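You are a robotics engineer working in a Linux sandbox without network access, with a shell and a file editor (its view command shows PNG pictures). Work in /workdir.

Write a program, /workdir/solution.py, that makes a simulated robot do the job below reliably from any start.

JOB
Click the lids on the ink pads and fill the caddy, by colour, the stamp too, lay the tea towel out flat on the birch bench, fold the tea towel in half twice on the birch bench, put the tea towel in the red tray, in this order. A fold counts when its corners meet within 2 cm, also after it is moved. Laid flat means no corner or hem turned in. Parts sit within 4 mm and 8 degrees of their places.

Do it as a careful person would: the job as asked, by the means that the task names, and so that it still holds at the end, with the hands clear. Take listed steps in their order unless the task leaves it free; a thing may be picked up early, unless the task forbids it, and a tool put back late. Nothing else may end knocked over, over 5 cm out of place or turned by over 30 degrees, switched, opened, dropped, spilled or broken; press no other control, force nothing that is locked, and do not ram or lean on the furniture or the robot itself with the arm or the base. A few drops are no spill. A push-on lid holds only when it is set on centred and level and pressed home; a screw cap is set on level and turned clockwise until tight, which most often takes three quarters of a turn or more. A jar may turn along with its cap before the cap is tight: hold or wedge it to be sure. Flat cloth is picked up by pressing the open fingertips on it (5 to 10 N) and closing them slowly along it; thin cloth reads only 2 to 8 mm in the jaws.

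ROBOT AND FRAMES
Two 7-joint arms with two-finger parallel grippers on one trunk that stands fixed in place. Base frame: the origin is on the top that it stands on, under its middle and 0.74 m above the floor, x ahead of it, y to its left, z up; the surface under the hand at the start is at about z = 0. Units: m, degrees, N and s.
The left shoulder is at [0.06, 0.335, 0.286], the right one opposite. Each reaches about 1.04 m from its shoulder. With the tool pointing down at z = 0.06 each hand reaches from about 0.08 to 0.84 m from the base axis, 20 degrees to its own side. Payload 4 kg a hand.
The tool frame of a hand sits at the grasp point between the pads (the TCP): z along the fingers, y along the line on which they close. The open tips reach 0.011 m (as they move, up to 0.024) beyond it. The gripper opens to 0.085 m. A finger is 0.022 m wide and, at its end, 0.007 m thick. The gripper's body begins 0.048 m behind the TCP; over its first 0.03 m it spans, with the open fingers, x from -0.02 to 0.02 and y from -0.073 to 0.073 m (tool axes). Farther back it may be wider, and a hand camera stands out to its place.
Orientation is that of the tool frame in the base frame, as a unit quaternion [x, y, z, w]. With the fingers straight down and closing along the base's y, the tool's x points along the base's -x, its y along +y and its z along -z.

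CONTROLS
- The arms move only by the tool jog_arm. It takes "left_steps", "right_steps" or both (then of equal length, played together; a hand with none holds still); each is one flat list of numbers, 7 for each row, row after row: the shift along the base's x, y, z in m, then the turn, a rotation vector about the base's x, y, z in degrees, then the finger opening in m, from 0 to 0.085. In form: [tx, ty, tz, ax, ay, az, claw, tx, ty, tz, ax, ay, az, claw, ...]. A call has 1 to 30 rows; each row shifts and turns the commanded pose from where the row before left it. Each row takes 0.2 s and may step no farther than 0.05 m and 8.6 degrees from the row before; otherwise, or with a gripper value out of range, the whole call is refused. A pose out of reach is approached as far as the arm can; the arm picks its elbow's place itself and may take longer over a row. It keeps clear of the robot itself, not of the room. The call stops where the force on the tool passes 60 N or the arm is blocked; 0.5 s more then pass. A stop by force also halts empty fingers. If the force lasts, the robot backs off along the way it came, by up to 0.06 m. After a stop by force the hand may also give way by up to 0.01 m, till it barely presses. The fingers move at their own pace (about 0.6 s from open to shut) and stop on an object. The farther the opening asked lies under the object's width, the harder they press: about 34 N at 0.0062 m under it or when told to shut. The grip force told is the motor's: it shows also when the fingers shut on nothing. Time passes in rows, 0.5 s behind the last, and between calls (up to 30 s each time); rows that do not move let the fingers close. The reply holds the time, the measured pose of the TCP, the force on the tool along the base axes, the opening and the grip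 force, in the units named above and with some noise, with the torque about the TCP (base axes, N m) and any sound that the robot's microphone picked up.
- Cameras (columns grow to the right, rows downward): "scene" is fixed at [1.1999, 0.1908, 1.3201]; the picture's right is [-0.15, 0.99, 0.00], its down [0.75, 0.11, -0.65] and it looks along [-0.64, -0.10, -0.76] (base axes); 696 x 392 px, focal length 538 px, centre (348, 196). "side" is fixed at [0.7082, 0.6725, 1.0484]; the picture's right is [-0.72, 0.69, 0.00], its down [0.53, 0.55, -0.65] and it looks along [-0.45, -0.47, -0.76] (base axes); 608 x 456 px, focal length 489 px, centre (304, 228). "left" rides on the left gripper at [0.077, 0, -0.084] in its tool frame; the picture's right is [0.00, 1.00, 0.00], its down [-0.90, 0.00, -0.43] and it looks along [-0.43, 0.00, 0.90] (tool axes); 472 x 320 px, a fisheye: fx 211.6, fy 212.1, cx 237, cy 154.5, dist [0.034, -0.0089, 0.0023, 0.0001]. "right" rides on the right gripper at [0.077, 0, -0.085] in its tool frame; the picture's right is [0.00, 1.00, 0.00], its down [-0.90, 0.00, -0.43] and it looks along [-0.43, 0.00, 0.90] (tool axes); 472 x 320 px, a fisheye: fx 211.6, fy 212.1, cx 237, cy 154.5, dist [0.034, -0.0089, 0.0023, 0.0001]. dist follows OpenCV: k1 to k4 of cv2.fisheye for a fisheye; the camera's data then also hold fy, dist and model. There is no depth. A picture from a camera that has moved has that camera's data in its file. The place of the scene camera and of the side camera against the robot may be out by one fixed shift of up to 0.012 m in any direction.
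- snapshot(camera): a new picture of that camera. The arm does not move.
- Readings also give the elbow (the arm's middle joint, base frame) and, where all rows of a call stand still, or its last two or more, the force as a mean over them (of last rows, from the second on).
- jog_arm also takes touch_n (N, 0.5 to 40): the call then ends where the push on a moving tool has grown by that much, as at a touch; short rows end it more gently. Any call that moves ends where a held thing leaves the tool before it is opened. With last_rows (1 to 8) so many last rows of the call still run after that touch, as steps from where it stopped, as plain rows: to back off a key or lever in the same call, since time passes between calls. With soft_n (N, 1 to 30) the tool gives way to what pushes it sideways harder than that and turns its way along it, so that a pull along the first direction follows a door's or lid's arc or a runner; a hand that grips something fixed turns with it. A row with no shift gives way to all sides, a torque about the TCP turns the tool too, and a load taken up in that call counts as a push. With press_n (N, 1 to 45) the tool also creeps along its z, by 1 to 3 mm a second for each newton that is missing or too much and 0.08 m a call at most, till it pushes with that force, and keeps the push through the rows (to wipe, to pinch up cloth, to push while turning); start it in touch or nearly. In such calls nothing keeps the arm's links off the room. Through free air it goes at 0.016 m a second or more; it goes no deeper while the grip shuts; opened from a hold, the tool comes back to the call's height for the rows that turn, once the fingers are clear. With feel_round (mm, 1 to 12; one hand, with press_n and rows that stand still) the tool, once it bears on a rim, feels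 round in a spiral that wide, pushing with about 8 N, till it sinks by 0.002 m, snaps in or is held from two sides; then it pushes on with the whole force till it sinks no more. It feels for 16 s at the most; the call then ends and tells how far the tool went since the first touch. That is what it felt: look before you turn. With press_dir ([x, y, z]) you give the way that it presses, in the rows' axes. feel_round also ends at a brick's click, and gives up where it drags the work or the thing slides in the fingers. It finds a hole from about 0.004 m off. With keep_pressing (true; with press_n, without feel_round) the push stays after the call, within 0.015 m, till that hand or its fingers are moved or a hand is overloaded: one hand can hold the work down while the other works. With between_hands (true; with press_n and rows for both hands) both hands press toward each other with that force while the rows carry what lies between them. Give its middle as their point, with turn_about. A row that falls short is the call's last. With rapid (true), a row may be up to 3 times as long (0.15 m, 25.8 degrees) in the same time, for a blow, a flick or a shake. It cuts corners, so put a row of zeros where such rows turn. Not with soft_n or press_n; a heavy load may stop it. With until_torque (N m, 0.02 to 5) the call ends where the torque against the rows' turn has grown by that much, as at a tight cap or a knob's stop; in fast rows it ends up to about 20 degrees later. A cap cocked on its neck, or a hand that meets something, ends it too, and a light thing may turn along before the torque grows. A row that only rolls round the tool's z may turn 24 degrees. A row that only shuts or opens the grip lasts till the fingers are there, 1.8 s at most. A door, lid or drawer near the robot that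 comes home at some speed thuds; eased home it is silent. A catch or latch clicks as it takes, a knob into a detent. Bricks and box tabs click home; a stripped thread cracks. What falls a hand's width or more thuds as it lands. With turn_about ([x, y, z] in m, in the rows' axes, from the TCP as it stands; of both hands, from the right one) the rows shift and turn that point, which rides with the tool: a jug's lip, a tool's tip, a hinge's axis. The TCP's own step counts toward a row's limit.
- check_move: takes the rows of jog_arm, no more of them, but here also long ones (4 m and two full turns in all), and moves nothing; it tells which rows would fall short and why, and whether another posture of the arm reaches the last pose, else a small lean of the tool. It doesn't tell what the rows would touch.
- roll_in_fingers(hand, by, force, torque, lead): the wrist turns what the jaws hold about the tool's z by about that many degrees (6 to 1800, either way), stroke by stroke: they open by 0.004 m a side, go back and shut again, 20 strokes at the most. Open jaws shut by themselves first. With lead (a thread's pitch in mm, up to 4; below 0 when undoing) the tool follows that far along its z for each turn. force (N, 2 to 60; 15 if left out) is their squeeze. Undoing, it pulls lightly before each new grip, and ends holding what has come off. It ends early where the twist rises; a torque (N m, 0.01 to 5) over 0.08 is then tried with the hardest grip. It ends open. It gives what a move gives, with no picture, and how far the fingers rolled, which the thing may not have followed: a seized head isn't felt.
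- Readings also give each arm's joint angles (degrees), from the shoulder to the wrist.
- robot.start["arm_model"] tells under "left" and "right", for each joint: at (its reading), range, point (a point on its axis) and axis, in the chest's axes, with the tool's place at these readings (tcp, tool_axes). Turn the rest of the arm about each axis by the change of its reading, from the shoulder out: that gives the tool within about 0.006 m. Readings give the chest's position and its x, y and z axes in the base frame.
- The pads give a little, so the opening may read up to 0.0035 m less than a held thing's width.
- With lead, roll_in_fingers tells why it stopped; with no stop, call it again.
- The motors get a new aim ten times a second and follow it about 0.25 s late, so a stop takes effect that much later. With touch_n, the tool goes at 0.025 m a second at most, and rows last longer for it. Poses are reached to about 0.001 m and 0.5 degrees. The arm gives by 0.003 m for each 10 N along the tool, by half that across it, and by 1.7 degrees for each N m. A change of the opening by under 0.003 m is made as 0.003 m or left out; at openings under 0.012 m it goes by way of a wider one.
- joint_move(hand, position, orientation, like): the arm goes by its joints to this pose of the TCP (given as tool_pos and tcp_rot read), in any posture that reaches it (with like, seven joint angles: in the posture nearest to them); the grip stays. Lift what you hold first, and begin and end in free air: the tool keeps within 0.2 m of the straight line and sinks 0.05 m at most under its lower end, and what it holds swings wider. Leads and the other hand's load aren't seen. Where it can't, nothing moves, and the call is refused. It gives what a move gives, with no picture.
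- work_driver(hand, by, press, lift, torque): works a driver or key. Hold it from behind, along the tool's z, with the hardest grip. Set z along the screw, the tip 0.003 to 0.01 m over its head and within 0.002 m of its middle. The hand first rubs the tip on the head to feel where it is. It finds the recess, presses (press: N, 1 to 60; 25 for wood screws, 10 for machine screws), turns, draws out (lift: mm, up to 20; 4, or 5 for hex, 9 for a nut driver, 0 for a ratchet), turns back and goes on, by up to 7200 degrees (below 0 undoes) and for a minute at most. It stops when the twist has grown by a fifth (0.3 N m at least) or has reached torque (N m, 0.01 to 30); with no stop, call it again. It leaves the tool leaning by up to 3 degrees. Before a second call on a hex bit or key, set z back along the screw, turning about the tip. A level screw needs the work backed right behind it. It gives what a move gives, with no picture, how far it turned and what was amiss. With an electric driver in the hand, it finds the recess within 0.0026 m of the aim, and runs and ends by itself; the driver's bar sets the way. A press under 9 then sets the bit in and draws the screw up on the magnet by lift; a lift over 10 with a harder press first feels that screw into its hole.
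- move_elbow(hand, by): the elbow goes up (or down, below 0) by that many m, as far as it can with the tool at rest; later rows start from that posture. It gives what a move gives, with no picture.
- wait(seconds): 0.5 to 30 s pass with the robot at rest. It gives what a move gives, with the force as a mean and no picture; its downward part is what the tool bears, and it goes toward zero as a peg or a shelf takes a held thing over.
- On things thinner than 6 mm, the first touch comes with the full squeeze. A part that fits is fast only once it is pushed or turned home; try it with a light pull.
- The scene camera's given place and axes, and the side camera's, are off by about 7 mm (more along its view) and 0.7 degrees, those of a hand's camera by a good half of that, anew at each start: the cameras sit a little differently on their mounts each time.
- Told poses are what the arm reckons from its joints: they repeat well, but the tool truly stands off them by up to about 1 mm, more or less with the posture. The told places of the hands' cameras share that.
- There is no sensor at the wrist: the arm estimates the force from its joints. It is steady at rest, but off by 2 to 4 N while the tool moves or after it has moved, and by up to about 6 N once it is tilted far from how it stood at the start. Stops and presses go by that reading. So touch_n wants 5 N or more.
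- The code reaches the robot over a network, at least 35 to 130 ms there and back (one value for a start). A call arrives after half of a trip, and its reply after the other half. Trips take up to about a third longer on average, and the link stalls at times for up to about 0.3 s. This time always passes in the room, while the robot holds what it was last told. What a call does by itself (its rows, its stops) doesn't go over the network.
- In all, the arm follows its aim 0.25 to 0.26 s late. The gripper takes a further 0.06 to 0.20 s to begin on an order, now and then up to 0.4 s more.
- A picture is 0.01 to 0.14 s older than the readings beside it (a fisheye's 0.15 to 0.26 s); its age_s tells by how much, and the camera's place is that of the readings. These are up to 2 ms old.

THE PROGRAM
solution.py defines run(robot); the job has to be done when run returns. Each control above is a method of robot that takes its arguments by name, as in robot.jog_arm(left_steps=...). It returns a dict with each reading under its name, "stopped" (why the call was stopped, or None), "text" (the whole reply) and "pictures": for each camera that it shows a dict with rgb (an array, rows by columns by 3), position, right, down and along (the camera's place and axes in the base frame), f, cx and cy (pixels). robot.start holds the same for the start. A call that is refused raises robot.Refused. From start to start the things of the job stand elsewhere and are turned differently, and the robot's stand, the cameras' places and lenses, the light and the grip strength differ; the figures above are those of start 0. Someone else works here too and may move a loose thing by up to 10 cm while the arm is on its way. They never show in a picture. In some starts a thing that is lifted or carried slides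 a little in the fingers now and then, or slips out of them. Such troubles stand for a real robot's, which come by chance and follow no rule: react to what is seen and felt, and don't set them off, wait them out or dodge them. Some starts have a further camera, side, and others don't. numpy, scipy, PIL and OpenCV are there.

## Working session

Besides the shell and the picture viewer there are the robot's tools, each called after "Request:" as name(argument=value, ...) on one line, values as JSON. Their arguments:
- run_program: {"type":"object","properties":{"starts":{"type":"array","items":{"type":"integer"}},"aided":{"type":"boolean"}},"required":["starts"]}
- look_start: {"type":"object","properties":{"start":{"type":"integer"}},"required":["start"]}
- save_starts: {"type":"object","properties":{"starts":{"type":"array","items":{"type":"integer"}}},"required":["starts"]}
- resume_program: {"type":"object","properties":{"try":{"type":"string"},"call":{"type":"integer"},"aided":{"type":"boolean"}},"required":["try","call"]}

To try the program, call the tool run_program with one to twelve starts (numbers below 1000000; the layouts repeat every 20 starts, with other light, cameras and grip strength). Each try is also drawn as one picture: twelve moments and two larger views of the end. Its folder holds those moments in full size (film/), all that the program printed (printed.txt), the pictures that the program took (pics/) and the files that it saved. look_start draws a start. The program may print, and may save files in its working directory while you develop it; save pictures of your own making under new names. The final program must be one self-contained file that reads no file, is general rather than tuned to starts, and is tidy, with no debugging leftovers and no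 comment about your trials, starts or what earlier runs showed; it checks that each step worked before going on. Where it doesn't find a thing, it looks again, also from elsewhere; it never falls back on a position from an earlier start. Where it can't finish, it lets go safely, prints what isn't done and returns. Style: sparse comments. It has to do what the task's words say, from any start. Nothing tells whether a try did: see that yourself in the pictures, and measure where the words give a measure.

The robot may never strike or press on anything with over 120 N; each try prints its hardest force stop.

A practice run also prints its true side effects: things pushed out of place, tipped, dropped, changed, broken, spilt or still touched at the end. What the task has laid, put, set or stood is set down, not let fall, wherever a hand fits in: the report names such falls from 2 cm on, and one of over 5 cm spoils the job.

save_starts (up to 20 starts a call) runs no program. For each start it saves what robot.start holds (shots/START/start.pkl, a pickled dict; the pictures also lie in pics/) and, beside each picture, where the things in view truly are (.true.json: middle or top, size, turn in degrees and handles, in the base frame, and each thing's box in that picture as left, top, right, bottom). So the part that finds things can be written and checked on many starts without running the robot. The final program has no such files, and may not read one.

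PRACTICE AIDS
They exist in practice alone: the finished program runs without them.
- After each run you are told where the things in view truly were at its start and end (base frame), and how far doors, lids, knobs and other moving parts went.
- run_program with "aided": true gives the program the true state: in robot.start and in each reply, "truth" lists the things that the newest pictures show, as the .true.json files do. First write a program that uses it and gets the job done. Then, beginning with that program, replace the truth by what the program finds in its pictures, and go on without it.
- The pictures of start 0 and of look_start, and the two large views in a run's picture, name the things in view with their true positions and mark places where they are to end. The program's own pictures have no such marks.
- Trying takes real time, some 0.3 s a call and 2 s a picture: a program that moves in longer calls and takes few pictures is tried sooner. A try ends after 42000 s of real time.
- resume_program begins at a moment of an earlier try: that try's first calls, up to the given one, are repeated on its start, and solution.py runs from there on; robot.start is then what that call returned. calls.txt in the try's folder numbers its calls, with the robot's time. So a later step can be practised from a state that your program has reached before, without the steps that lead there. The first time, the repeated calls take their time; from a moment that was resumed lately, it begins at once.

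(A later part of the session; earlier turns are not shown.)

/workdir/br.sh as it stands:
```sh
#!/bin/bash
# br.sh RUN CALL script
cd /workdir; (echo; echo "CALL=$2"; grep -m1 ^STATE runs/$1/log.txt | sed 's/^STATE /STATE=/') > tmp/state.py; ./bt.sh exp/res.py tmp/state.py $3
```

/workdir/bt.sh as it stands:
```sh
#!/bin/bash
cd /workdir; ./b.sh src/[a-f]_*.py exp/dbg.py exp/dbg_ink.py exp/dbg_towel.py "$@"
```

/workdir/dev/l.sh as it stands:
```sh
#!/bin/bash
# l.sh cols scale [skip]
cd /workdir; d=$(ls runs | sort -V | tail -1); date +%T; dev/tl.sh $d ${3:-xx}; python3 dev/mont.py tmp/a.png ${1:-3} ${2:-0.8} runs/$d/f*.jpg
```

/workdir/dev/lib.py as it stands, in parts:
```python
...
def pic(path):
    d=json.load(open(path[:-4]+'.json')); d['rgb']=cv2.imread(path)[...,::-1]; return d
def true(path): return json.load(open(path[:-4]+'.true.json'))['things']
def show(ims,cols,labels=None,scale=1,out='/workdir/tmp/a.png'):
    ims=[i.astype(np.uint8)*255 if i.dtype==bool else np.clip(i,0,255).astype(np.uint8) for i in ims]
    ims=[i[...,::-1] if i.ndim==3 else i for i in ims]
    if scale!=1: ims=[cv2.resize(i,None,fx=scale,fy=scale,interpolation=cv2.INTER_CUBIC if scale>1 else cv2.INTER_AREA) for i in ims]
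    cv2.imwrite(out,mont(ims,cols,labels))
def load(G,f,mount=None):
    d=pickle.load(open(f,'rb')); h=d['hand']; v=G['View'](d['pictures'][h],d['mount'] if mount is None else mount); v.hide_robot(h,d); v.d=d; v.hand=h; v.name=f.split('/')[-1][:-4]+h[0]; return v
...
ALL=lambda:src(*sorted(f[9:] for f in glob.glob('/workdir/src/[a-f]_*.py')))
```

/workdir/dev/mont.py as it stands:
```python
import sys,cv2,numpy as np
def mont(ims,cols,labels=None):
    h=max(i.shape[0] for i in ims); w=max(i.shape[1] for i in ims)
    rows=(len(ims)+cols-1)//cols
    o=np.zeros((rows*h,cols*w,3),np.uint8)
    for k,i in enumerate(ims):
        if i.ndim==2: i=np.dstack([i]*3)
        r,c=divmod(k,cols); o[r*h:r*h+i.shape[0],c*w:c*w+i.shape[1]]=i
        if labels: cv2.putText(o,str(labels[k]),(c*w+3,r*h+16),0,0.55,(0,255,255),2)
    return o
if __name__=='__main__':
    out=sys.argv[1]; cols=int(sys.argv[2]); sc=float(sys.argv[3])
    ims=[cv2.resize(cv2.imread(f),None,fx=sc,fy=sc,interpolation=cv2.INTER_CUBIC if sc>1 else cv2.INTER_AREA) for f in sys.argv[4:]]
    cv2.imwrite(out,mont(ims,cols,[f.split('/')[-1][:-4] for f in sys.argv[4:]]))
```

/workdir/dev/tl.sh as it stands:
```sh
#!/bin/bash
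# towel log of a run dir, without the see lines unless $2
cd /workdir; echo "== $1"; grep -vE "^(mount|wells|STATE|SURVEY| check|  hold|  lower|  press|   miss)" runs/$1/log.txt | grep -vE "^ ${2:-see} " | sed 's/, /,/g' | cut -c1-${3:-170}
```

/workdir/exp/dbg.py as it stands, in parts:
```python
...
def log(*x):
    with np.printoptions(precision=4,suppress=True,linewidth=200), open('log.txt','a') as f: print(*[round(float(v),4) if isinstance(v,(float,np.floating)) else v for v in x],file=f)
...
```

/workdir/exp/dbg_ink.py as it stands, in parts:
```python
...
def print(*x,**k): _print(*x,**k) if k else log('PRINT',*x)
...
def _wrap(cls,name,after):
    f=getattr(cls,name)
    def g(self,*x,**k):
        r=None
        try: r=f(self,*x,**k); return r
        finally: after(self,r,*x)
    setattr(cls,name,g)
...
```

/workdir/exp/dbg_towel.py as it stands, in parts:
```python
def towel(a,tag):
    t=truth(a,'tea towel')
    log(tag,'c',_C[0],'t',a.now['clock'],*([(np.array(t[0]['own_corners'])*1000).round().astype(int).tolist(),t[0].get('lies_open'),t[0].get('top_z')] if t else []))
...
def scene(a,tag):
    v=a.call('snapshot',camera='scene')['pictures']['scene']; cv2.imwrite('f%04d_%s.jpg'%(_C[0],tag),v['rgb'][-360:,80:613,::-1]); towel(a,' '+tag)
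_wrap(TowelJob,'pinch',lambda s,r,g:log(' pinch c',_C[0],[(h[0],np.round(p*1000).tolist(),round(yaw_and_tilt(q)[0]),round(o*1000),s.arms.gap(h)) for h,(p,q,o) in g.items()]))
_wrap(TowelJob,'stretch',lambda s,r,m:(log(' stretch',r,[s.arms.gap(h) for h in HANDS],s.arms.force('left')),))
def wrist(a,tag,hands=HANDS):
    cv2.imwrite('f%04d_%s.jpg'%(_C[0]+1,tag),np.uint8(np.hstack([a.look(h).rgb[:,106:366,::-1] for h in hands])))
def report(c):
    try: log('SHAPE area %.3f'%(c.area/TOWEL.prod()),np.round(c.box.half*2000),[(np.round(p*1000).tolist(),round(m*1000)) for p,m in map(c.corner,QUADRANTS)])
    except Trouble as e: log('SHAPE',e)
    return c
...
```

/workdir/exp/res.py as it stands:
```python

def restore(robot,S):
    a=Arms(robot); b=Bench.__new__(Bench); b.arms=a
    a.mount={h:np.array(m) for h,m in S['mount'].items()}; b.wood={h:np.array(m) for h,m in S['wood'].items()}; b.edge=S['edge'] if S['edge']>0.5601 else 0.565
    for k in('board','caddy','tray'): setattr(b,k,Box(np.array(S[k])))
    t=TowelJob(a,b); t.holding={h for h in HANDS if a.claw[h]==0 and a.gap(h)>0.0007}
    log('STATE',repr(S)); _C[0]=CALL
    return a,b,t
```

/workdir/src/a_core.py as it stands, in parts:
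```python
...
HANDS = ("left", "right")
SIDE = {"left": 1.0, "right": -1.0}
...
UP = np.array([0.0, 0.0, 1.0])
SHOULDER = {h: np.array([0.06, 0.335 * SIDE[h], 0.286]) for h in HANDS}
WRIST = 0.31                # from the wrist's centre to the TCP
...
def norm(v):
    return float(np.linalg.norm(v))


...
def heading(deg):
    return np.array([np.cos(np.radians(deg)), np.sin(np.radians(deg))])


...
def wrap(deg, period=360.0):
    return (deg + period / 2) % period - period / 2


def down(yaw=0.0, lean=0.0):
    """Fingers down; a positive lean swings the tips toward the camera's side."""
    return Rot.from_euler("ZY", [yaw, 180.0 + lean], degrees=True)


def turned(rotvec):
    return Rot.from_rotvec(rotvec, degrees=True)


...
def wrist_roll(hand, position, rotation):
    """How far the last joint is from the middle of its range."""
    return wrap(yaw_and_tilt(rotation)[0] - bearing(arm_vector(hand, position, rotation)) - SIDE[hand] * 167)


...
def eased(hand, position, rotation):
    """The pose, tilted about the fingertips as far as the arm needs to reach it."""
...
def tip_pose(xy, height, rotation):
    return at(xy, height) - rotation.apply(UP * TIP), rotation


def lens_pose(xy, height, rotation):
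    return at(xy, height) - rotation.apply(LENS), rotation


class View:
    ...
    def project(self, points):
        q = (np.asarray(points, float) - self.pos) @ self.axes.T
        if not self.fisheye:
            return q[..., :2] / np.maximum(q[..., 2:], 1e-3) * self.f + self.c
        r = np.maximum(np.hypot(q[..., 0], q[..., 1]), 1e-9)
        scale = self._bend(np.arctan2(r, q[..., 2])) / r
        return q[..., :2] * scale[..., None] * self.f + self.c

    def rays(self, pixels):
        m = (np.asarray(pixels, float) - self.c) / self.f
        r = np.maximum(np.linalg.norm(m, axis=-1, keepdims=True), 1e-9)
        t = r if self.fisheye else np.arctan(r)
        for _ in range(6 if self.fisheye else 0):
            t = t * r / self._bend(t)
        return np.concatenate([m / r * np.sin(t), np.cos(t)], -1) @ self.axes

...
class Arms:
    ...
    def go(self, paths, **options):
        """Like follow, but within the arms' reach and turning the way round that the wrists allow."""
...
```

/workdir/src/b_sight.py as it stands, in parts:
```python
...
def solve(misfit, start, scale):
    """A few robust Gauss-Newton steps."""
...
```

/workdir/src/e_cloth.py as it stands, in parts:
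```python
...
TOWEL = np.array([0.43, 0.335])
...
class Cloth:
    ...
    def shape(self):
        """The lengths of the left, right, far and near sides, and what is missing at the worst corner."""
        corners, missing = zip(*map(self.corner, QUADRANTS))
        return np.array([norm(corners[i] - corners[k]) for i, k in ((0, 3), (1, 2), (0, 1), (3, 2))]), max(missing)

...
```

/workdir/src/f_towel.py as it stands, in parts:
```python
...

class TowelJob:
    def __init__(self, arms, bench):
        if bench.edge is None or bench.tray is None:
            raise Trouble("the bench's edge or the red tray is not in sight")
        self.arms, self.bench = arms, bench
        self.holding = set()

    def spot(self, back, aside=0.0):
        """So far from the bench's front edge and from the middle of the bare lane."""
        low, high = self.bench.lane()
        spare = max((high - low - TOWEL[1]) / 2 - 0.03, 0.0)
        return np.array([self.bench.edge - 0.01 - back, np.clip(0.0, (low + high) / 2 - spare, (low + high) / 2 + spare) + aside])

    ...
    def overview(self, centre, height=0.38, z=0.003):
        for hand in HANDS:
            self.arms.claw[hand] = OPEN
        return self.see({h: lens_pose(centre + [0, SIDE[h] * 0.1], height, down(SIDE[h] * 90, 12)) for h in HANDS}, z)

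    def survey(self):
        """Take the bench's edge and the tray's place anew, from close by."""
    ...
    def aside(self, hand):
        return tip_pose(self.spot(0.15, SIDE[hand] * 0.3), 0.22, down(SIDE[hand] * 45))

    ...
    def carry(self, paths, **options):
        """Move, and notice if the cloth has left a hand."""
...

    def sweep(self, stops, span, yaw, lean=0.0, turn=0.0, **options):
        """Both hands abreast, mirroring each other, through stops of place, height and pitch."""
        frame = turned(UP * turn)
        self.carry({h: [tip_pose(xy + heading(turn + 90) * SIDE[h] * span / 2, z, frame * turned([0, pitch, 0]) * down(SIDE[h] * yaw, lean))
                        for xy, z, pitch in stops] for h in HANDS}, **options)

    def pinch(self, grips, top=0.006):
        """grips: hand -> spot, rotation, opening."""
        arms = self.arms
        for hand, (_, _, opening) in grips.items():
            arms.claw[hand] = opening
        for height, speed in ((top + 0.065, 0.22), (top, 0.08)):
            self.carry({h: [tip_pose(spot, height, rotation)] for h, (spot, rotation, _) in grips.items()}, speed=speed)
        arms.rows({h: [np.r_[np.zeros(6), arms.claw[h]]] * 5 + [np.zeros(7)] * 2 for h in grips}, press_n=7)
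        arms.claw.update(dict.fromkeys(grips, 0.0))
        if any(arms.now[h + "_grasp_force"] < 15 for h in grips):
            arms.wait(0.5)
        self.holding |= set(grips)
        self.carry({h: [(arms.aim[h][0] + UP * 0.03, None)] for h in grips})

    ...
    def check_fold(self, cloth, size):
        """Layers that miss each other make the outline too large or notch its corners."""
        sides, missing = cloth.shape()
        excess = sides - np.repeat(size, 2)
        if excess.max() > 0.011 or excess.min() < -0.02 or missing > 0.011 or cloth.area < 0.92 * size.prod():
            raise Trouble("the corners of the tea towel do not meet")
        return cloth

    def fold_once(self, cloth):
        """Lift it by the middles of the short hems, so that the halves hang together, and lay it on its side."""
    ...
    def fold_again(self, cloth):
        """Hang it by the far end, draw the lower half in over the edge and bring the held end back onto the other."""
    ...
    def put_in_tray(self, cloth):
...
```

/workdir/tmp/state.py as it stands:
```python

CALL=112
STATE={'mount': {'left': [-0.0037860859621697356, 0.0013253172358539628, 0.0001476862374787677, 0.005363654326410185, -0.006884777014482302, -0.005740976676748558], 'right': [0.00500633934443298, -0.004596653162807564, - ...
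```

```bash
cd /workdir && sed -i "s/_wrap(TowelJob,'pinch',lambda s,r,g:/_wrap(TowelJob,'pinch',lambda s,r,g,*x:/" exp/dbg_towel.py && cat >> exp/dbg_towel.py <<'EOF'
_cf=TowelJob.check_fold
def _check_fold(s,c,size):
    report(c)
    try: log('  SIDES',np.round((c.shape()[0]-np.repeat(size,2))*1000,1),round(c.shape()[1]*1000,1),round(c.area/size.prod(),3))
    except Trouble: pass
    return _cf(s,c,size)
TowelJob.check_fold=_check_fold
_wrap(TowelJob,'survey',lambda s,r:log('EDGE',s.bench.edge,'tray',s.bench.tray.centre,s.bench.tray.half))
EOF
cat > exp/r_f1.py <<'EOF'
def run(robot):
    a,b,t=restore(robot,STATE)
    try:
        t.survey()
        c=t.overview(t.spot(0.235))
        if c.area>0.1: c=t.fold_once(c)
        elif c.area>0.055:
            try: t.check_fold(c,TOWEL/[1,2])
            except Trouble as e: log('WOULD',e)
        if c.area>0.055: c=t.fold_again(c)
        t.put_in_tray(c)
        a.go({'right':[t.aside('right')]}); a.go({'left':[lens_pose(b.tray.centre,0.28,down(150,20))]}); wrist(a,'end',['left']); towel(a,'end')
    except Trouble as e: log('TROUBLE',e); scene(a,'trouble')
EOF
./br.sh 031_start11 112 exp/r_f1.py
```

```text
(no output)
```

Request:
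resume_program(try="031_start11", call=112, aided=true)

```text
start 11: the program ran to its end; ended at 332 s after 51 calls; force stops 0; side effects: none; picture: runs/046_start11/film.png
truly, at the start (base frame, m): round ink pad middle [0.345, -0.393, 0.02], turned -172.0 degrees; round ink pad middle [0.408, -0.196, 0.018], turned -162.0 degrees; round ink pad middle [0.484, -0.315, 0.02], turned 90.0 degrees; round ink pad middle [0.357, -0.264, 0.02], turned 3.0 degrees; star stamp middle [0.418, -0.315, 0.031], turned 90.0 degrees; ink pad lid middle [0.505, -0.206, 0.014], turned 121.0 degrees; ink pad lid middle [0.418, -0.387, 0.014], turned -90.0 degrees; ink pad lid middle [0.352, -0.315, 0.014], turned -90.0 degrees; ink pad lid middle [0.482, -0.43, 0.013], turned 125.0 degrees; tea towel middle [0.352, 0.021, 0.022], its own corners [[0.455, 0.097, 0.001], [0.362, 0.045, 0.001], [0.251, 0.071, 0.001], [0.42, -0.04, 0.001]], 20% lying open; birch bench top [0.165, 0.03, 0.0], turned 90.0 degrees; towel tray top [0.353, 0.378, 0.004], turned 84.0 degrees; ink board middle [0.36, -0.315, 0.003], turned 90.0 degrees; ink caddy middle [0.258, -0.315, 0.013], turned 90.0 degrees; red tray middle [0.353, 0.378, 0.018], turned 84.0 degrees
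truly, at the end (base frame, m): round ink pad middle [0.345, -0.393, 0.02], turned -172.0 degrees; round ink pad middle [0.408, -0.196, 0.018], turned -162.0 degrees; round ink pad middle [0.484, -0.315, 0.02], turned 90.0 degrees; round ink pad middle [0.357, -0.264, 0.02], turned 3.0 degrees; star stamp middle [0.418, -0.315, 0.031], turned 90.0 degrees; ink pad lid middle [0.505, -0.203, 0.014], turned 122.0 degrees; ink pad lid middle [0.418, -0.387, 0.014], turned -90.0 degrees; ink pad lid middle [0.352, -0.315, 0.014], turned -90.0 degrees; ink pad lid middle [0.482, -0.43, 0.013], turned 125.0 degrees; tea towel middle [0.363, 0.38, 0.008], its own corners [[0.474, 0.444, 0.012], [0.466, 0.45, 0.011], [0.478, 0.452, 0.005], [0.477, 0.454, 0.006]], 26% lying open; birch bench top [0.165, 0.03, 0.0], turned 90.0 degrees; towel tray top [0.353, 0.378, 0.004], turned 84.0 degrees; red tray middle [0.353, 0.378, 0.018], turned 84.0 degrees; ink board middle [0.36, -0.315, 0.003], turned 90.0 degrees; ink caddy middle [0.258, -0.315, 0.013], turned 90.0 degrees; yellow t-shirt middle [0.209, -0.57, 0.032], its own corners (two of the hem, then the upper outer ends) [[0.205, -0.491, 0.001], [0.213, -0.563, 0.001], [0.111, -0.619, 0.001], [0.286, -0.515, 0.001]], the middle of its top edge [0.187, -0.654, 0.005], 20% lying open
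```

```bash
cd /workdir && dev/l.sh 4 0.7
```

```text
10:06:02
== 046_start11
EDGE 0.5637 tray [0.3522 0.3785] [0.1398 0.1154]
 see c 120 t 228.3 [[537,47,2],[529,50,2],[100,52,6],[99,48,2]] 0.5 0.016
SHAPE area 0.496 [440. 175.] [([537.0,50.0],5),([532.0,-113.0],-3),([102.0,-116.0],2),([99.0,48.0],-3)]
  SIDES [ 8.3  0.1 -4.2 -4. ] 4.9 0.992
 elbow 122 l 0.02 [0.29 0.13 0.57] [0.3  0.14 0.58] 1.1
 elbow 123 r 0.02 [ 0.29 -0.15  0.58] [ 0.3  -0.17  0.59] 1.0
[(array([0.5547,0.032 ]),array([0.5548,0.0284,0.0056])),(array([ 0.5547,-0.0953]),array([ 0.5552,-0.0923, 0.0046]))]
 elbow 126 r 0.02 [ 0.31 -0.17  0.59] [ 0.32 -0.2   0.59] 1.1
open c 132 t 254.0 [[590,42,19],[585,46,16],[158,63,7],[158,60,2]] 0.5 0.024
[(0.0023,array([0.5767,0.0264,0.01  ]),array([-1.3,-3.2, 3.7])),(0.0032,array([ 0.5766,-0.0894, 0.0078]),array([ 3. ,-0.6, 1.9]))]
 see c 138 t 273.8 [[281,68,146],[280,76,140],[459,90,1],[454,91,4]] 0.3 0.146
  LOWER [0.4568 0.0876] [ 0.4632 -0.0775] 0.1652 -0.0007
 see c 144 t 284.8 [[460,79,9],[452,83,8],[459,89,1],[455,91,3]] 0.26 0.016
SHAPE area 0.256 [219. 175.] [([461.0,86.0],1),([463.0,-83.0],5),([246.0,-83.0],3),([243.0,83.0],2)]
  SIDES [ 2.4  2.1  2.4 -0.7] 5.4 1.026
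[(array([0.5547,0.0684]),array([0.5553,0.0657,0.0071])),(array([ 0.5547,-0.0655]),array([ 0.5551,-0.0628, 0.0053]))]
open c 153 t 307.2 [[589,75,27],[583,80,24],[589,87,21],[587,87,22]] 0.25 0.04
[(0.0041,array([0.5767,0.0621,0.0114]),array([-1.4,-3.4, 5.2])),(0.0125,array([ 0.5758,-0.06  , 0.0077]),array([2.3,0.2,1.1]))]
   !! 158 324.5 jog_arm ['the left forearm leant on something,up to 16 N','stops so far: 1','stopped in row 9 (left hand): the arm was blocked (forearm on something outsi
   !! 159 328.4 jog_arm ['the left forearm leant on something,up to 6 N','stops so far: 1']
TRAY (array([222.1671,172.688 ]),np.float64(0.12131726087525765),np.float64(0.015809416409670818))
   !! 161 329.6 jog_arm ['stops so far: 1']
   !! 162 331.9 jog_arm ['stops so far: 1']
end c 163 t 331.9 [[474,444,12],[466,450,11],[478,452,5],[477,454,6]] 0.26 0.025
```

View /workdir/tmp/a.png

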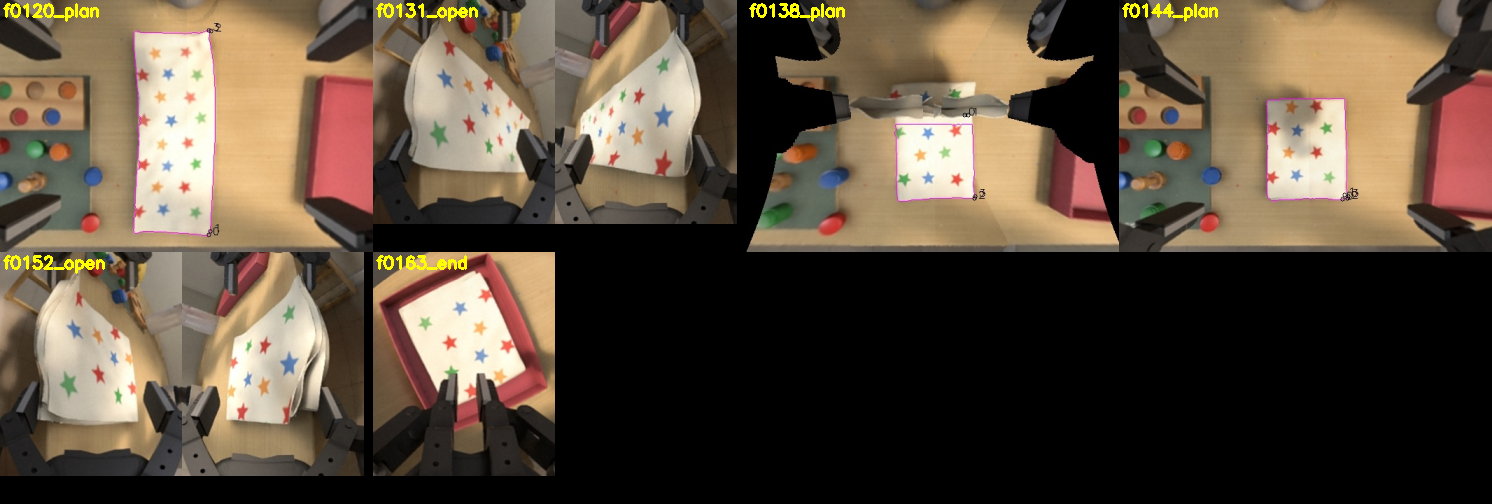

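```bash
cd /workdir && grep -n "leant" runs/046_start11/log.txt; tail -12 runs/046_start11/calls.txt | cut -c1-260; ls runs/046_start11 runs/046_start11/film
```

```text
23:   !! 158 324.5 jog_arm ['the left forearm leant on something, up to 16 N', 'stops so far: 1', 'stopped in row 9 (left hand): the arm was blocked (forearm on something outside); the commanded pose is now the measured one']
24:   !! 159 328.4 jog_arm ['the left forearm leant on something, up to 6 N', 'stops so far: 1']
152 307.2 s snapshot
153 307.3 s snapshot
154 311.1 s jog_arm
155 314.5 s jog_arm
156 321.1 s jog_arm
157 322.2 s jog_arm
158 324.5 s jog_arm
159 328.4 s jog_arm
160 328.4 s snapshot
161 329.6 s jog_arm
162 331.9 s jog_arm
163 332.0 s snapshot
runs/046_start11:
calls.txt
f0120_plan.jpg
f0131_open.jpg
f0138_plan.jpg
f0144_plan.jpg
f0152_open.jpg
f0163_end.jpg
film
film.png
log.txt
pics
printed.txt
solution.py
v0114.pkl
v0115.pkl
v0117.pkl
v0119.pkl
v0120.pkl
v0131.pkl
v0132.pkl
v0137.pkl
v0138.pkl
v0143.pkl
v0144.pkl
v0152.pkl
v0153.pkl
v0160.pkl
v0163.pkl

runs/046_start11/film:
00_220s.png
01_235s.png
02_235s.png
03_248s.png
04_262s.png
05_278s.png
06_278s.png
07_295s.png
08_311s.png
09_328s.png
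10_328s.png
11_332s.png
```

View /workdir/runs/046_start11/film.png

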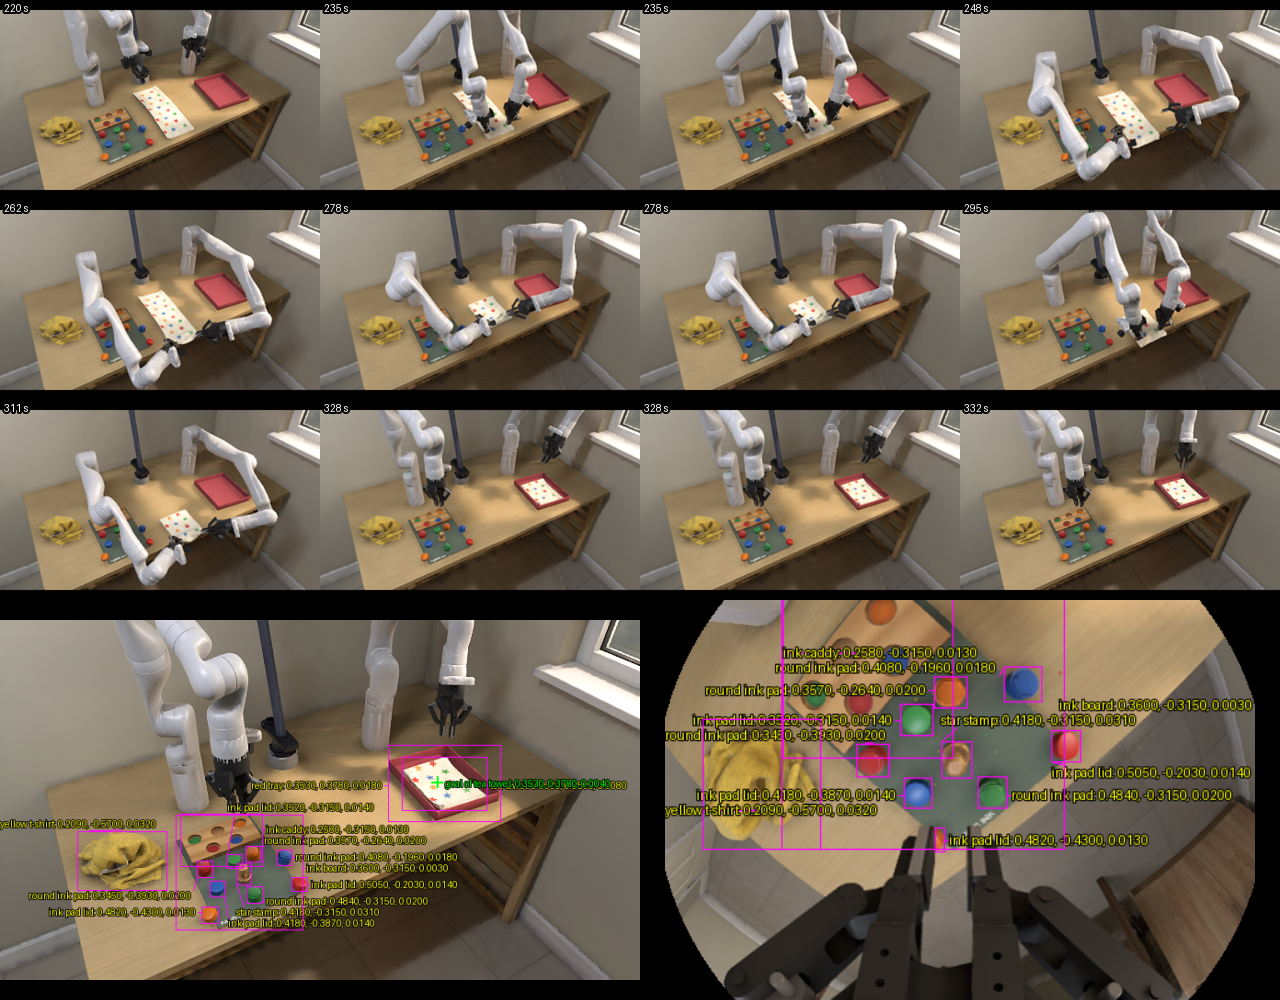

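```bash
cd /workdir && cat dev/lib.py dev/mont.py; ls shots | head -30 | tr '\n' ' '; ls shots/11 shots/11/pics; python3 - <<'EOF'
import json,glob
for s in (0,4,11):
    f=glob.glob(f'shots/{s}/pics/*scene*.true.json')[0]
    d=json.load(open(f))
    L=d if isinstance(d,list) else d.get('things',d)
    for t in L:
        if t['name'] not in('round ink pad','ink pad lid','star stamp','tea towel'): print(s,{k:v for k,v in t.items() if k not in('box',)})
EOF
python3 dev/mont.py tmp/a.png 4 0.55 $(for i in $(seq 0 19); do ls shots/$i/pics/*scene.png; done)
```

```text
import sys,json,glob,pickle,cv2,numpy as np
sys.path.insert(0,'/workdir/dev')
from mont import mont
np.set_printoptions(precision=4,suppress=True,linewidth=200)
def src(*fs):
    g={}
    exec(compile(''.join(open('/workdir/'+f).read() for f in fs),'src','exec'),g); return g
def pic(path):
    d=json.load(open(path[:-4]+'.json')); d['rgb']=cv2.imread(path)[...,::-1]; return d
def true(path): return json.load(open(path[:-4]+'.true.json'))['things']
def show(ims,cols,labels=None,scale=1,out='/workdir/tmp/a.png'):
    ims=[i.astype(np.uint8)*255 if i.dtype==bool else np.clip(i,0,255).astype(np.uint8) for i in ims]
    ims=[i[...,::-1] if i.ndim==3 else i for i in ims]
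    if scale!=1: ims=[cv2.resize(i,None,fx=scale,fy=scale,interpolation=cv2.INTER_CUBIC if scale>1 else cv2.INTER_AREA) for i in ims]
    cv2.imwrite(out,mont(ims,cols,labels))
def load(G,f,mount=None):
    d=pickle.load(open(f,'rb')); h=d['hand']; v=G['View'](d['pictures'][h],d['mount'] if mount is None else mount); v.hide_robot(h,d); v.d=d; v.hand=h; v.name=f.split('/')[-1][:-4]+h[0]; return v
def views(G,run): return [load(G,f) for f in sorted(glob.glob(f'/workdir/runs/{run}/v*.pkl'))]
def edge(im,m,c):
    im=np.ascontiguousarray(np.clip(im,0,255).astype(np.uint8)); cv2.drawContours(im,cv2.findContours(m.astype(np.uint8),cv2.RETR_LIST,1)[0],-1,c); return im
def bench_of(G,run):
    import re
    S=eval(re.search(r'^STATE (.*)',open(f'/workdir/runs/{run}/log.txt').read(),re.M)[1]); b=G['Bench'].__new__(G['Bench'])
    b.wood={h:np.array(m) for h,m in S['wood'].items()}; b.edge=S['edge']
    for k in('board','caddy','tray'): setattr(b,k,G['Box'](np.array(S[k])))
    return b
ALL=lambda:src(*sorted(f[9:] for f in glob.glob('/workdir/src/[a-f]_*.py')))
import sys,cv2,numpy as np
def mont(ims,cols,labels=None):
    h=max(i.shape[0] for i in ims); w=max(i.shape[1] for i in ims)
    rows=(len(ims)+cols-1)//cols
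    o=np.zeros((rows*h,cols*w,3),np.uint8)
    for k,i in enumerate(ims):
        if i.ndim==2: i=np.dstack([i]*3)
        r,c=divmod(k,cols); o[r*h:r*h+i.shape[0],c*w:c*w+i.shape[1]]=i
        if labels: cv2.putText(o,str(labels[k]),(c*w+3,r*h+16),0,0.55,(0,255,255),2)
    return o
if __name__=='__main__':
    out=sys.argv[1]; cols=int(sys.argv[2]); sc=float(sys.argv[3])
    ims=[cv2.resize(cv2.imread(f),None,fx=sc,fy=sc,interpolation=cv2.INTER_CUBIC if sc>1 else cv2.INTER_AREA) for f in sys.argv[4:]]
    cv2.imwrite(out,mont(ims,cols,[f.split('/')[-1][:-4] for f in sys.argv[4:]]))
0 1 10 11 12 13 14 15 16 17 18 19 2 3 4 5 6 7 8 9 shots/11:
pics
start.pkl

shots/11/pics:
000_left.json
000_left.png
000_left.true.json
000_right.json
000_right.png
000_right.true.json
000_scene.json
000_scene.png
000_scene.true.json
000_side.json
000_side.png
000_side.true.json
0 {'name': 'birch bench', 'top': [0.165, 0.03, 0.0], 'size': [1.46, 0.78], 'yaw': 90.0}
0 {'name': 'towel tray', 'top': [0.301, 0.362, 0.004], 'size': [0.218, 0.272], 'yaw': 81.0}
0 {'name': 'red tray', 'centre': [0.301, 0.362, 0.018], 'size': [0.226, 0.28, 0.035], 'yaw': 81.0, 'tilt': 0, 'foot_top_z': [0.0, 0.035]}
0 {'name': 'ink board', 'centre': [0.36, -0.315, 0.003], 'size': [0.22, 0.33, 0.006], 'yaw': 90.0, 'tilt': 0, 'foot_top_z': [0.0, 0.006]}
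0 {'name': 'ink caddy', 'centre': [0.258, -0.315, 0.013], 'size': [0.196, 0.108, 0.014], 'yaw': 90.0, 'tilt': 0, 'foot_top_z': [0.006, 0.02]}
4 {'name': 'birch bench', 'top': [0.165, -0.02, 0.0], 'size': [1.46, 0.78], 'yaw': 90.0}
4 {'name': 'towel tray', 'top': [0.37, 0.279, 0.004], 'size': [0.218, 0.272], 'yaw': 85.0}
4 {'name': 'ink board', 'centre': [0.36, -0.365, 0.003], 'size': [0.22, 0.33, 0.006], 'yaw': 90.0, 'tilt': 0, 'foot_top_z': [0.0, 0.006]}
4 {'name': 'red tray', 'centre': [0.37, 0.279, 0.018], 'size': [0.226, 0.28, 0.035], 'yaw': 85.0, 'tilt': 0, 'foot_top_z': [0.0, 0.035]}
4 {'name': 'ink caddy', 'centre': [0.258, -0.365, 0.013], 'size': [0.196, 0.108, 0.014], 'yaw': 90.0, 'tilt': 0, 'foot_top_z': [0.006, 0.02]}
11 {'name': 'birch bench', 'top': [0.165, 0.03, 0.0], 'size': [1.46, 0.78], 'yaw': 90.0}
11 {'name': 'towel tray', 'top': [0.353, 0.378, 0.004], 'size': [0.218, 0.272], 'yaw': 84.0}
11 {'name': 'ink board', 'centre': [0.36, -0.315, 0.003], 'size': [0.22, 0.33, 0.006], 'yaw': 90.0, 'tilt': 0, 'foot_top_z': [0.0, 0.006]}
11 {'name': 'ink caddy', 'centre': [0.258, -0.315, 0.013], 'size': [0.196, 0.108, 0.014], 'yaw': 90.0, 'tilt': 0, 'foot_top_z': [0.006, 0.02]}
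11 {'name': 'red tray', 'centre': [0.353, 0.378, 0.018], 'size': [0.226, 0.28, 0.035], 'yaw': 84.0, 'tilt': 0, 'foot_top_z': [0.0, 0.035]}
```

View /workdir/tmp/a.png

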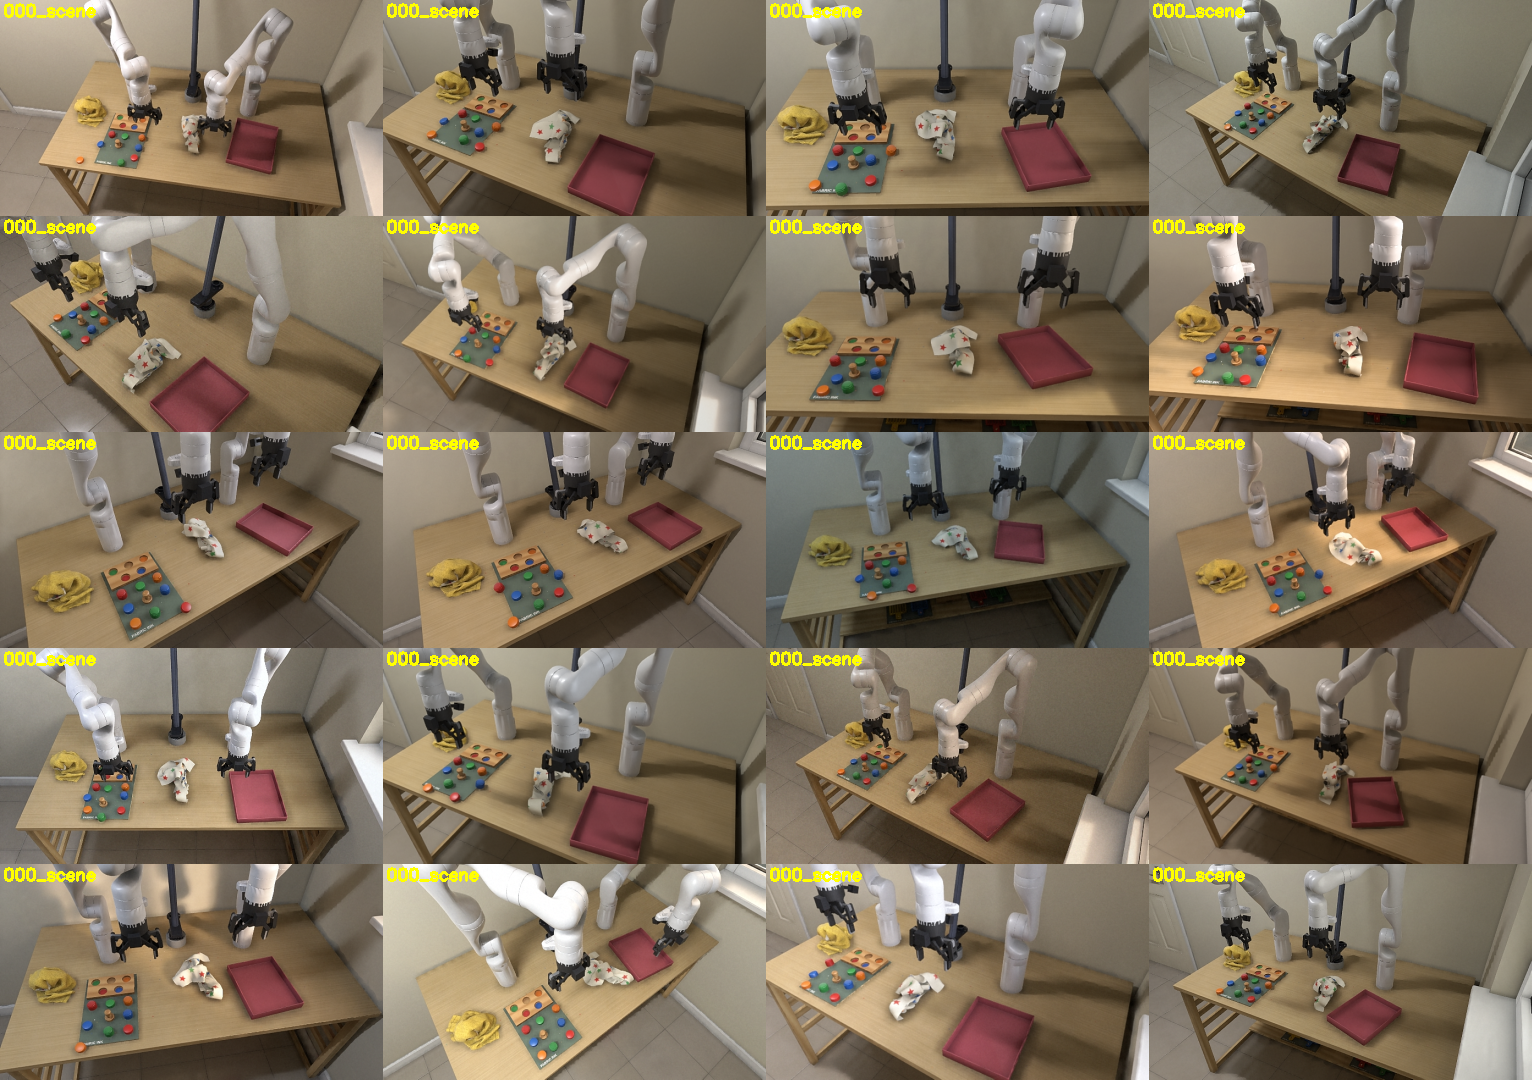

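```bash
cd /workdir && python3 - <<'EOF'
import sys; sys.path.insert(0,'dev')
from lib import *
G=ALL(); V=G['View']
obs={0:(348,125),12:(342,93),10:(340,51),11:(321,30),19:(338,151),3:(321,152),5:(322,157),14:(330,148)}
A=np.zeros((3,3));b=np.zeros(3);L=[]
for s,p in obs.items():
    v=V(pic(f'shots/{s}/pics/000_scene.png')); d=v.rays(np.array(p)/0.55); M=np.eye(3)-np.outer(d,d); A+=M; b+=M@v.pos; L.append((M,v.pos))
x=np.linalg.solve(A,b); print(x,[round(np.linalg.norm(M@(x-p)),3) for M,p in L])
globals().update(G)
tray=np.array([0.3522,0.3785]); turn=-6
for span,lean,pitch in((0.122,45,40),):
    xy=tray+heading(turn)*0.072+heading(turn+90)*span/2
    r=turned(UP*turn)*turned([0,pitch,0])*down(90,lean)
    p,r=eased('left',*tip_pose(xy,0.06,r)); w=p-r.apply(UP*WRIST); print(w, w+turned(UP*turn).apply([0.03,0.05,0.06]), norm(w-SHOULDER['left']))
d=pickle.load(open('runs/046_start11/v0153.pkl','rb')); print({k:d[k] for k in d if 'left' in k and k!='pictures'})
EOF
```

```text
[0.3059 0.764  0.2701] [np.float64(0.004), np.float64(0.019), np.float64(0.03), np.float64(0.012), np.float64(0.076), np.float64(0.023), np.float64(0.03), np.float64(0.021)]
[0.6056 0.6503 0.2406] [0.6406 0.6969 0.3006] 0.6317808444215637
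{'left_tool_pos': [0.5565, 0.0709, 0.0453], 'left_tcp_rot': [0.707, -0.446, -0.011, 0.549], 'left_ft_force': [-0.6, -3.4, -2.0], 'left_wrist_torque': [-0.14, 0.36, 0.05], 'left_finger_gap': 0.0853, 'left_grasp_force': 0.1, 'left_joint angles': [-9.2, 82.3, -31.2, 50.9, -24.8, 86.7, 68.1], 'left_elbow': [0.4701, 0.4029, 0.3451], "left joints allow a turn about the tool's z of": [140.0, -260.0], 'left_mean force': [0.04, -2.72, 1.13]}
```

```bash
cd /workdir && python3 - <<'EOF'
import re
s=open('src/f_towel.py').read()
old=s[s.index("    def sweep("):s.index("    def pinch(")]
new='''    def sweep(self, stops, span, yaw, lean=0.0, turn=0.0, **options):
        self.carry({h: [abreast(h, span, yaw, lean, turn, *stop) for stop in stops] for h in HANDS}, **options)

'''
s=s.replace(old,new)
s=s.replace('''

class TowelJob:''','''

def abreast(hand, span, yaw, lean, turn, xy, height, pitch, curl=0.0):
    """The pose of one of two hands that mirror each other; curl bends a clamped corner up."""
    rotation = turned(UP * (turn + SIDE[hand] * curl)) * turned([0, pitch, 0]) * down(SIDE[hand] * yaw, lean - curl)
    return tip_pose(xy + heading(turn + 90) * SIDE[hand] * span / 2, height, rotation)


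class TowelJob:''',1)
open('src/f_towel.py','w').write(s)
EOF
cat dev/rim.py; cat > dev/wall.py <<'EOF'
import sys; sys.path.insert(0,'dev')
from lib import *
G=ALL(); globals().update(G)
L=0.215
stops=((-0.11, L + 0.06, 0,0), (-0.115, L + 0.005, 0,0), (-0.05, 0.8 * L, 15,5), (0.035, 0.5 * L, 30,20), (0.072, 0.045, 35,38))
for s in range(20):
    T={t['name']:t for t in true(f'shots/{s}/pics/000_scene.png')}; c=np.array(T['red tray']['centre'][:2]); turn=wrap(T['red tray']['yaw']-90,180); dy=T['birch bench']['top'][1]-0.03
    out=[];e=0
    for x,z,p,cu in stops:
        for h in HANDS:
            P=abreast(h,0.122,90,40,turn,c+heading(turn)*x,z,p,cu); Q=eased(h,*P); e=max(e,np.degrees((P[1]*Q[1].inv()).magnitude()))
            if abs(wrist_roll(h,*Q))>150: out.append(('roll',h,wrist_roll(h,*Q)))
            if h=='left': w=Q[0]-Q[1].apply(UP*WRIST); out.append(np.round((w-[0,dy,0])*100).astype(int).tolist())
    print(s,c,turn,round(e),out)
EOF
python3 dev/wall.py
```

```text
import sys; sys.path.insert(0,'dev')
from lib import *
G=ALL(); globals().update({k:G[k] for k in('turned','down','tip_pose','eased','heading','SIDE','UP','overreach','wrist_roll')})
def pts(gap):
    y,z=gap/2,0.0235
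    F=np.array([(0.011,y+0.008,z),(0.012,y+0.016,z-0.034),(0.016,y+0.031,z-0.042),(0.021,0.07,-0.075),(0.04,0.04,-0.11),(0.045,0.045,-0.3)])
    F=np.concatenate([np.linspace(a,b,8) for a,b in zip(F,F[1:])])
    return np.array([(i*x,j*w,d) for x,w,d in F for i in(-1,0,1) for j in(-1,0,1)])
for st in range(20):
    r=[t for t in json.load(open(glob.glob(f'shots/{st}/pics/*scene.true.json')[0]))['things'] if t['name']=='red tray'][0]; turn=r['yaw']-90; c=np.array(r['centre'][:2]); out=[]
    for h,sd in SIDE.items():
        for x,z,p in((-0.12,0.22,0),(0.075,0.055,45)):
            R=turned(UP*turn)*turned([0,p,0])*down(sd*90,45)
            P,Q=eased(h,*tip_pose(c+heading(turn)*x+heading(turn+90)*sd*0.056,z,R))
            out.append(round(np.degrees((Q*R.inv()).magnitude())))
        W=P+Q.apply(pts(0.018)); o=np.abs((W[:,:2]-c)@np.array([heading(turn),heading(turn+90)]).T)-[0.138,0.111]
        out.append('c%d'%(1000*np.hypot(np.abs(o.max(1)),np.maximum(W[:,2]-0.035,0)).min()))
    print(st,*out,end=' | ')
0 [0.301 0.362] -9.0 0 [[24, 65, 53], [23, 65, 48], [35, 62, 44], [48, 56, 38], [54, 51, 32]]
1 [0.386 0.328] -3.0 0 [[29, 61, 53], [29, 61, 48], [40, 59, 44], [54, 54, 38], [61, 50, 32]]
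2 [0.371 0.36 ] 10.0 11 [[21, 61, 53], [21, 61, 48], [33, 61, 44], [47, 60, 38], [55, 58, 32]]
3 [0.341 0.373] 14.0 12 [[17, 61, 53], [16, 61, 48], [28, 62, 44], [43, 62, 38], [50, 61, 32]]
4 [0.37  0.279] -5.0 1 [[28, 61, 53], [28, 61, 48], [40, 59, 44], [53, 54, 38], [60, 50, 32]]
5 [0.329 0.324] -5.0 0 [[24, 61, 53], [24, 61, 48], [36, 58, 44], [49, 53, 38], [56, 49, 32]]
6 [0.298 0.336] 18.0 6 [[11, 56, 53], [10, 56, 48], [22, 58, 44], [37, 59, 38], [44, 58, 32]]
7 [0.368 0.417] -13.0 0 [[32, 71, 53], [32, 71, 48], [43, 67, 44], [56, 60, 38], [62, 55, 32]]
8 [0.378 0.36 ] 12.0 14 [[21, 61, 53], [21, 61, 48], [33, 61, 44], [47, 61, 38], [55, 59, 32]]
9 [0.378 0.4  ] 4.0 12 [[25, 67, 53], [24, 67, 48], [36, 66, 44], [51, 63, 38], [58, 60, 32]]
10 [0.327 0.335] -24.0 0 [[34, 63, 53], [33, 63, 48], [44, 57, 44], [55, 48, 38], [60, 42, 32]]
11 [0.353 0.378] -6.0 0 [[27, 66, 53], [27, 66, 48], [38, 63, 44], [52, 58, 38], [59, 54, 32]]
12 [0.4   0.393] 3.0 13 [[28, 66, 53], [27, 66, 48], [39, 65, 44], [53, 62, 38], [61, 59, 32]]
13 [0.382 0.357] 6.0 9 [[24, 62, 53], [24, 62, 48], [36, 61, 44], [50, 59, 38], [58, 57, 32]]
14 [0.328 0.369] -14.0 0 [[29, 66, 53], [28, 66, 48], [39, 62, 44], [52, 55, 38], [58, 50, 32]]
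15 [0.351 0.345] 28.0 21 [[12, 54, 53], [12, 53, 48], [23, 57, 44], [37, 61, 38], [45, 61, 32]]
16 [0.36  0.333] 6.0 3 [[22, 60, 53], [22, 59, 48], [34, 59, 44], [48, 57, 38], [55, 54, 32]]
17 [0.353 0.325] -9.0 0 [[29, 61, 53], [28, 61, 48], [40, 58, 44], [53, 52, 38], [60, 48, 32]]
18 [0.348 0.373] 4.0 5 [[22, 64, 53], [21, 64, 48], [33, 63, 44], [48, 60, 38], [55, 58, 32]]
19 [0.348 0.33 ] -17.0 0 [[32, 63, 53], [32, 63, 48], [43, 58, 44], [55, 50, 38], [61, 45, 32]]
```

```bash
cd /workdir && python3 - <<'EOF'
import sys; sys.path.insert(0,'dev')
from lib import *
G=ALL(); V=G['View']; ims=[]
for s in (11,12,0):
    v=V(pic(f'shots/{s}/pics/000_scene.png')); im=cv2.resize(v.rgb.astype(np.uint8),None,fx=2,fy=2)
    def ln(a,b,c): cv2.line(im,*[tuple(int(q) for q in v.project(np.array(p))*2+1) for p in(a,b)],c)
    ln((-0.27,0.8,-0.74),(1,0.8,-0.74),(255,0,0)); ln((-0.27,0.8,-0.74),(-0.27,0.8,0.6),(255,0,0))
    ln((0.33,0.75,0.27),(0.9,0.75,0.27),(0,255,0)); ln((0.33,0.75,0.27),(0.33,0.8,0.27),(0,255,0))
    ims.append(im[:,-440:])
show(ims,3,scale=0.8)
EOF
```

```text
(no output)
```

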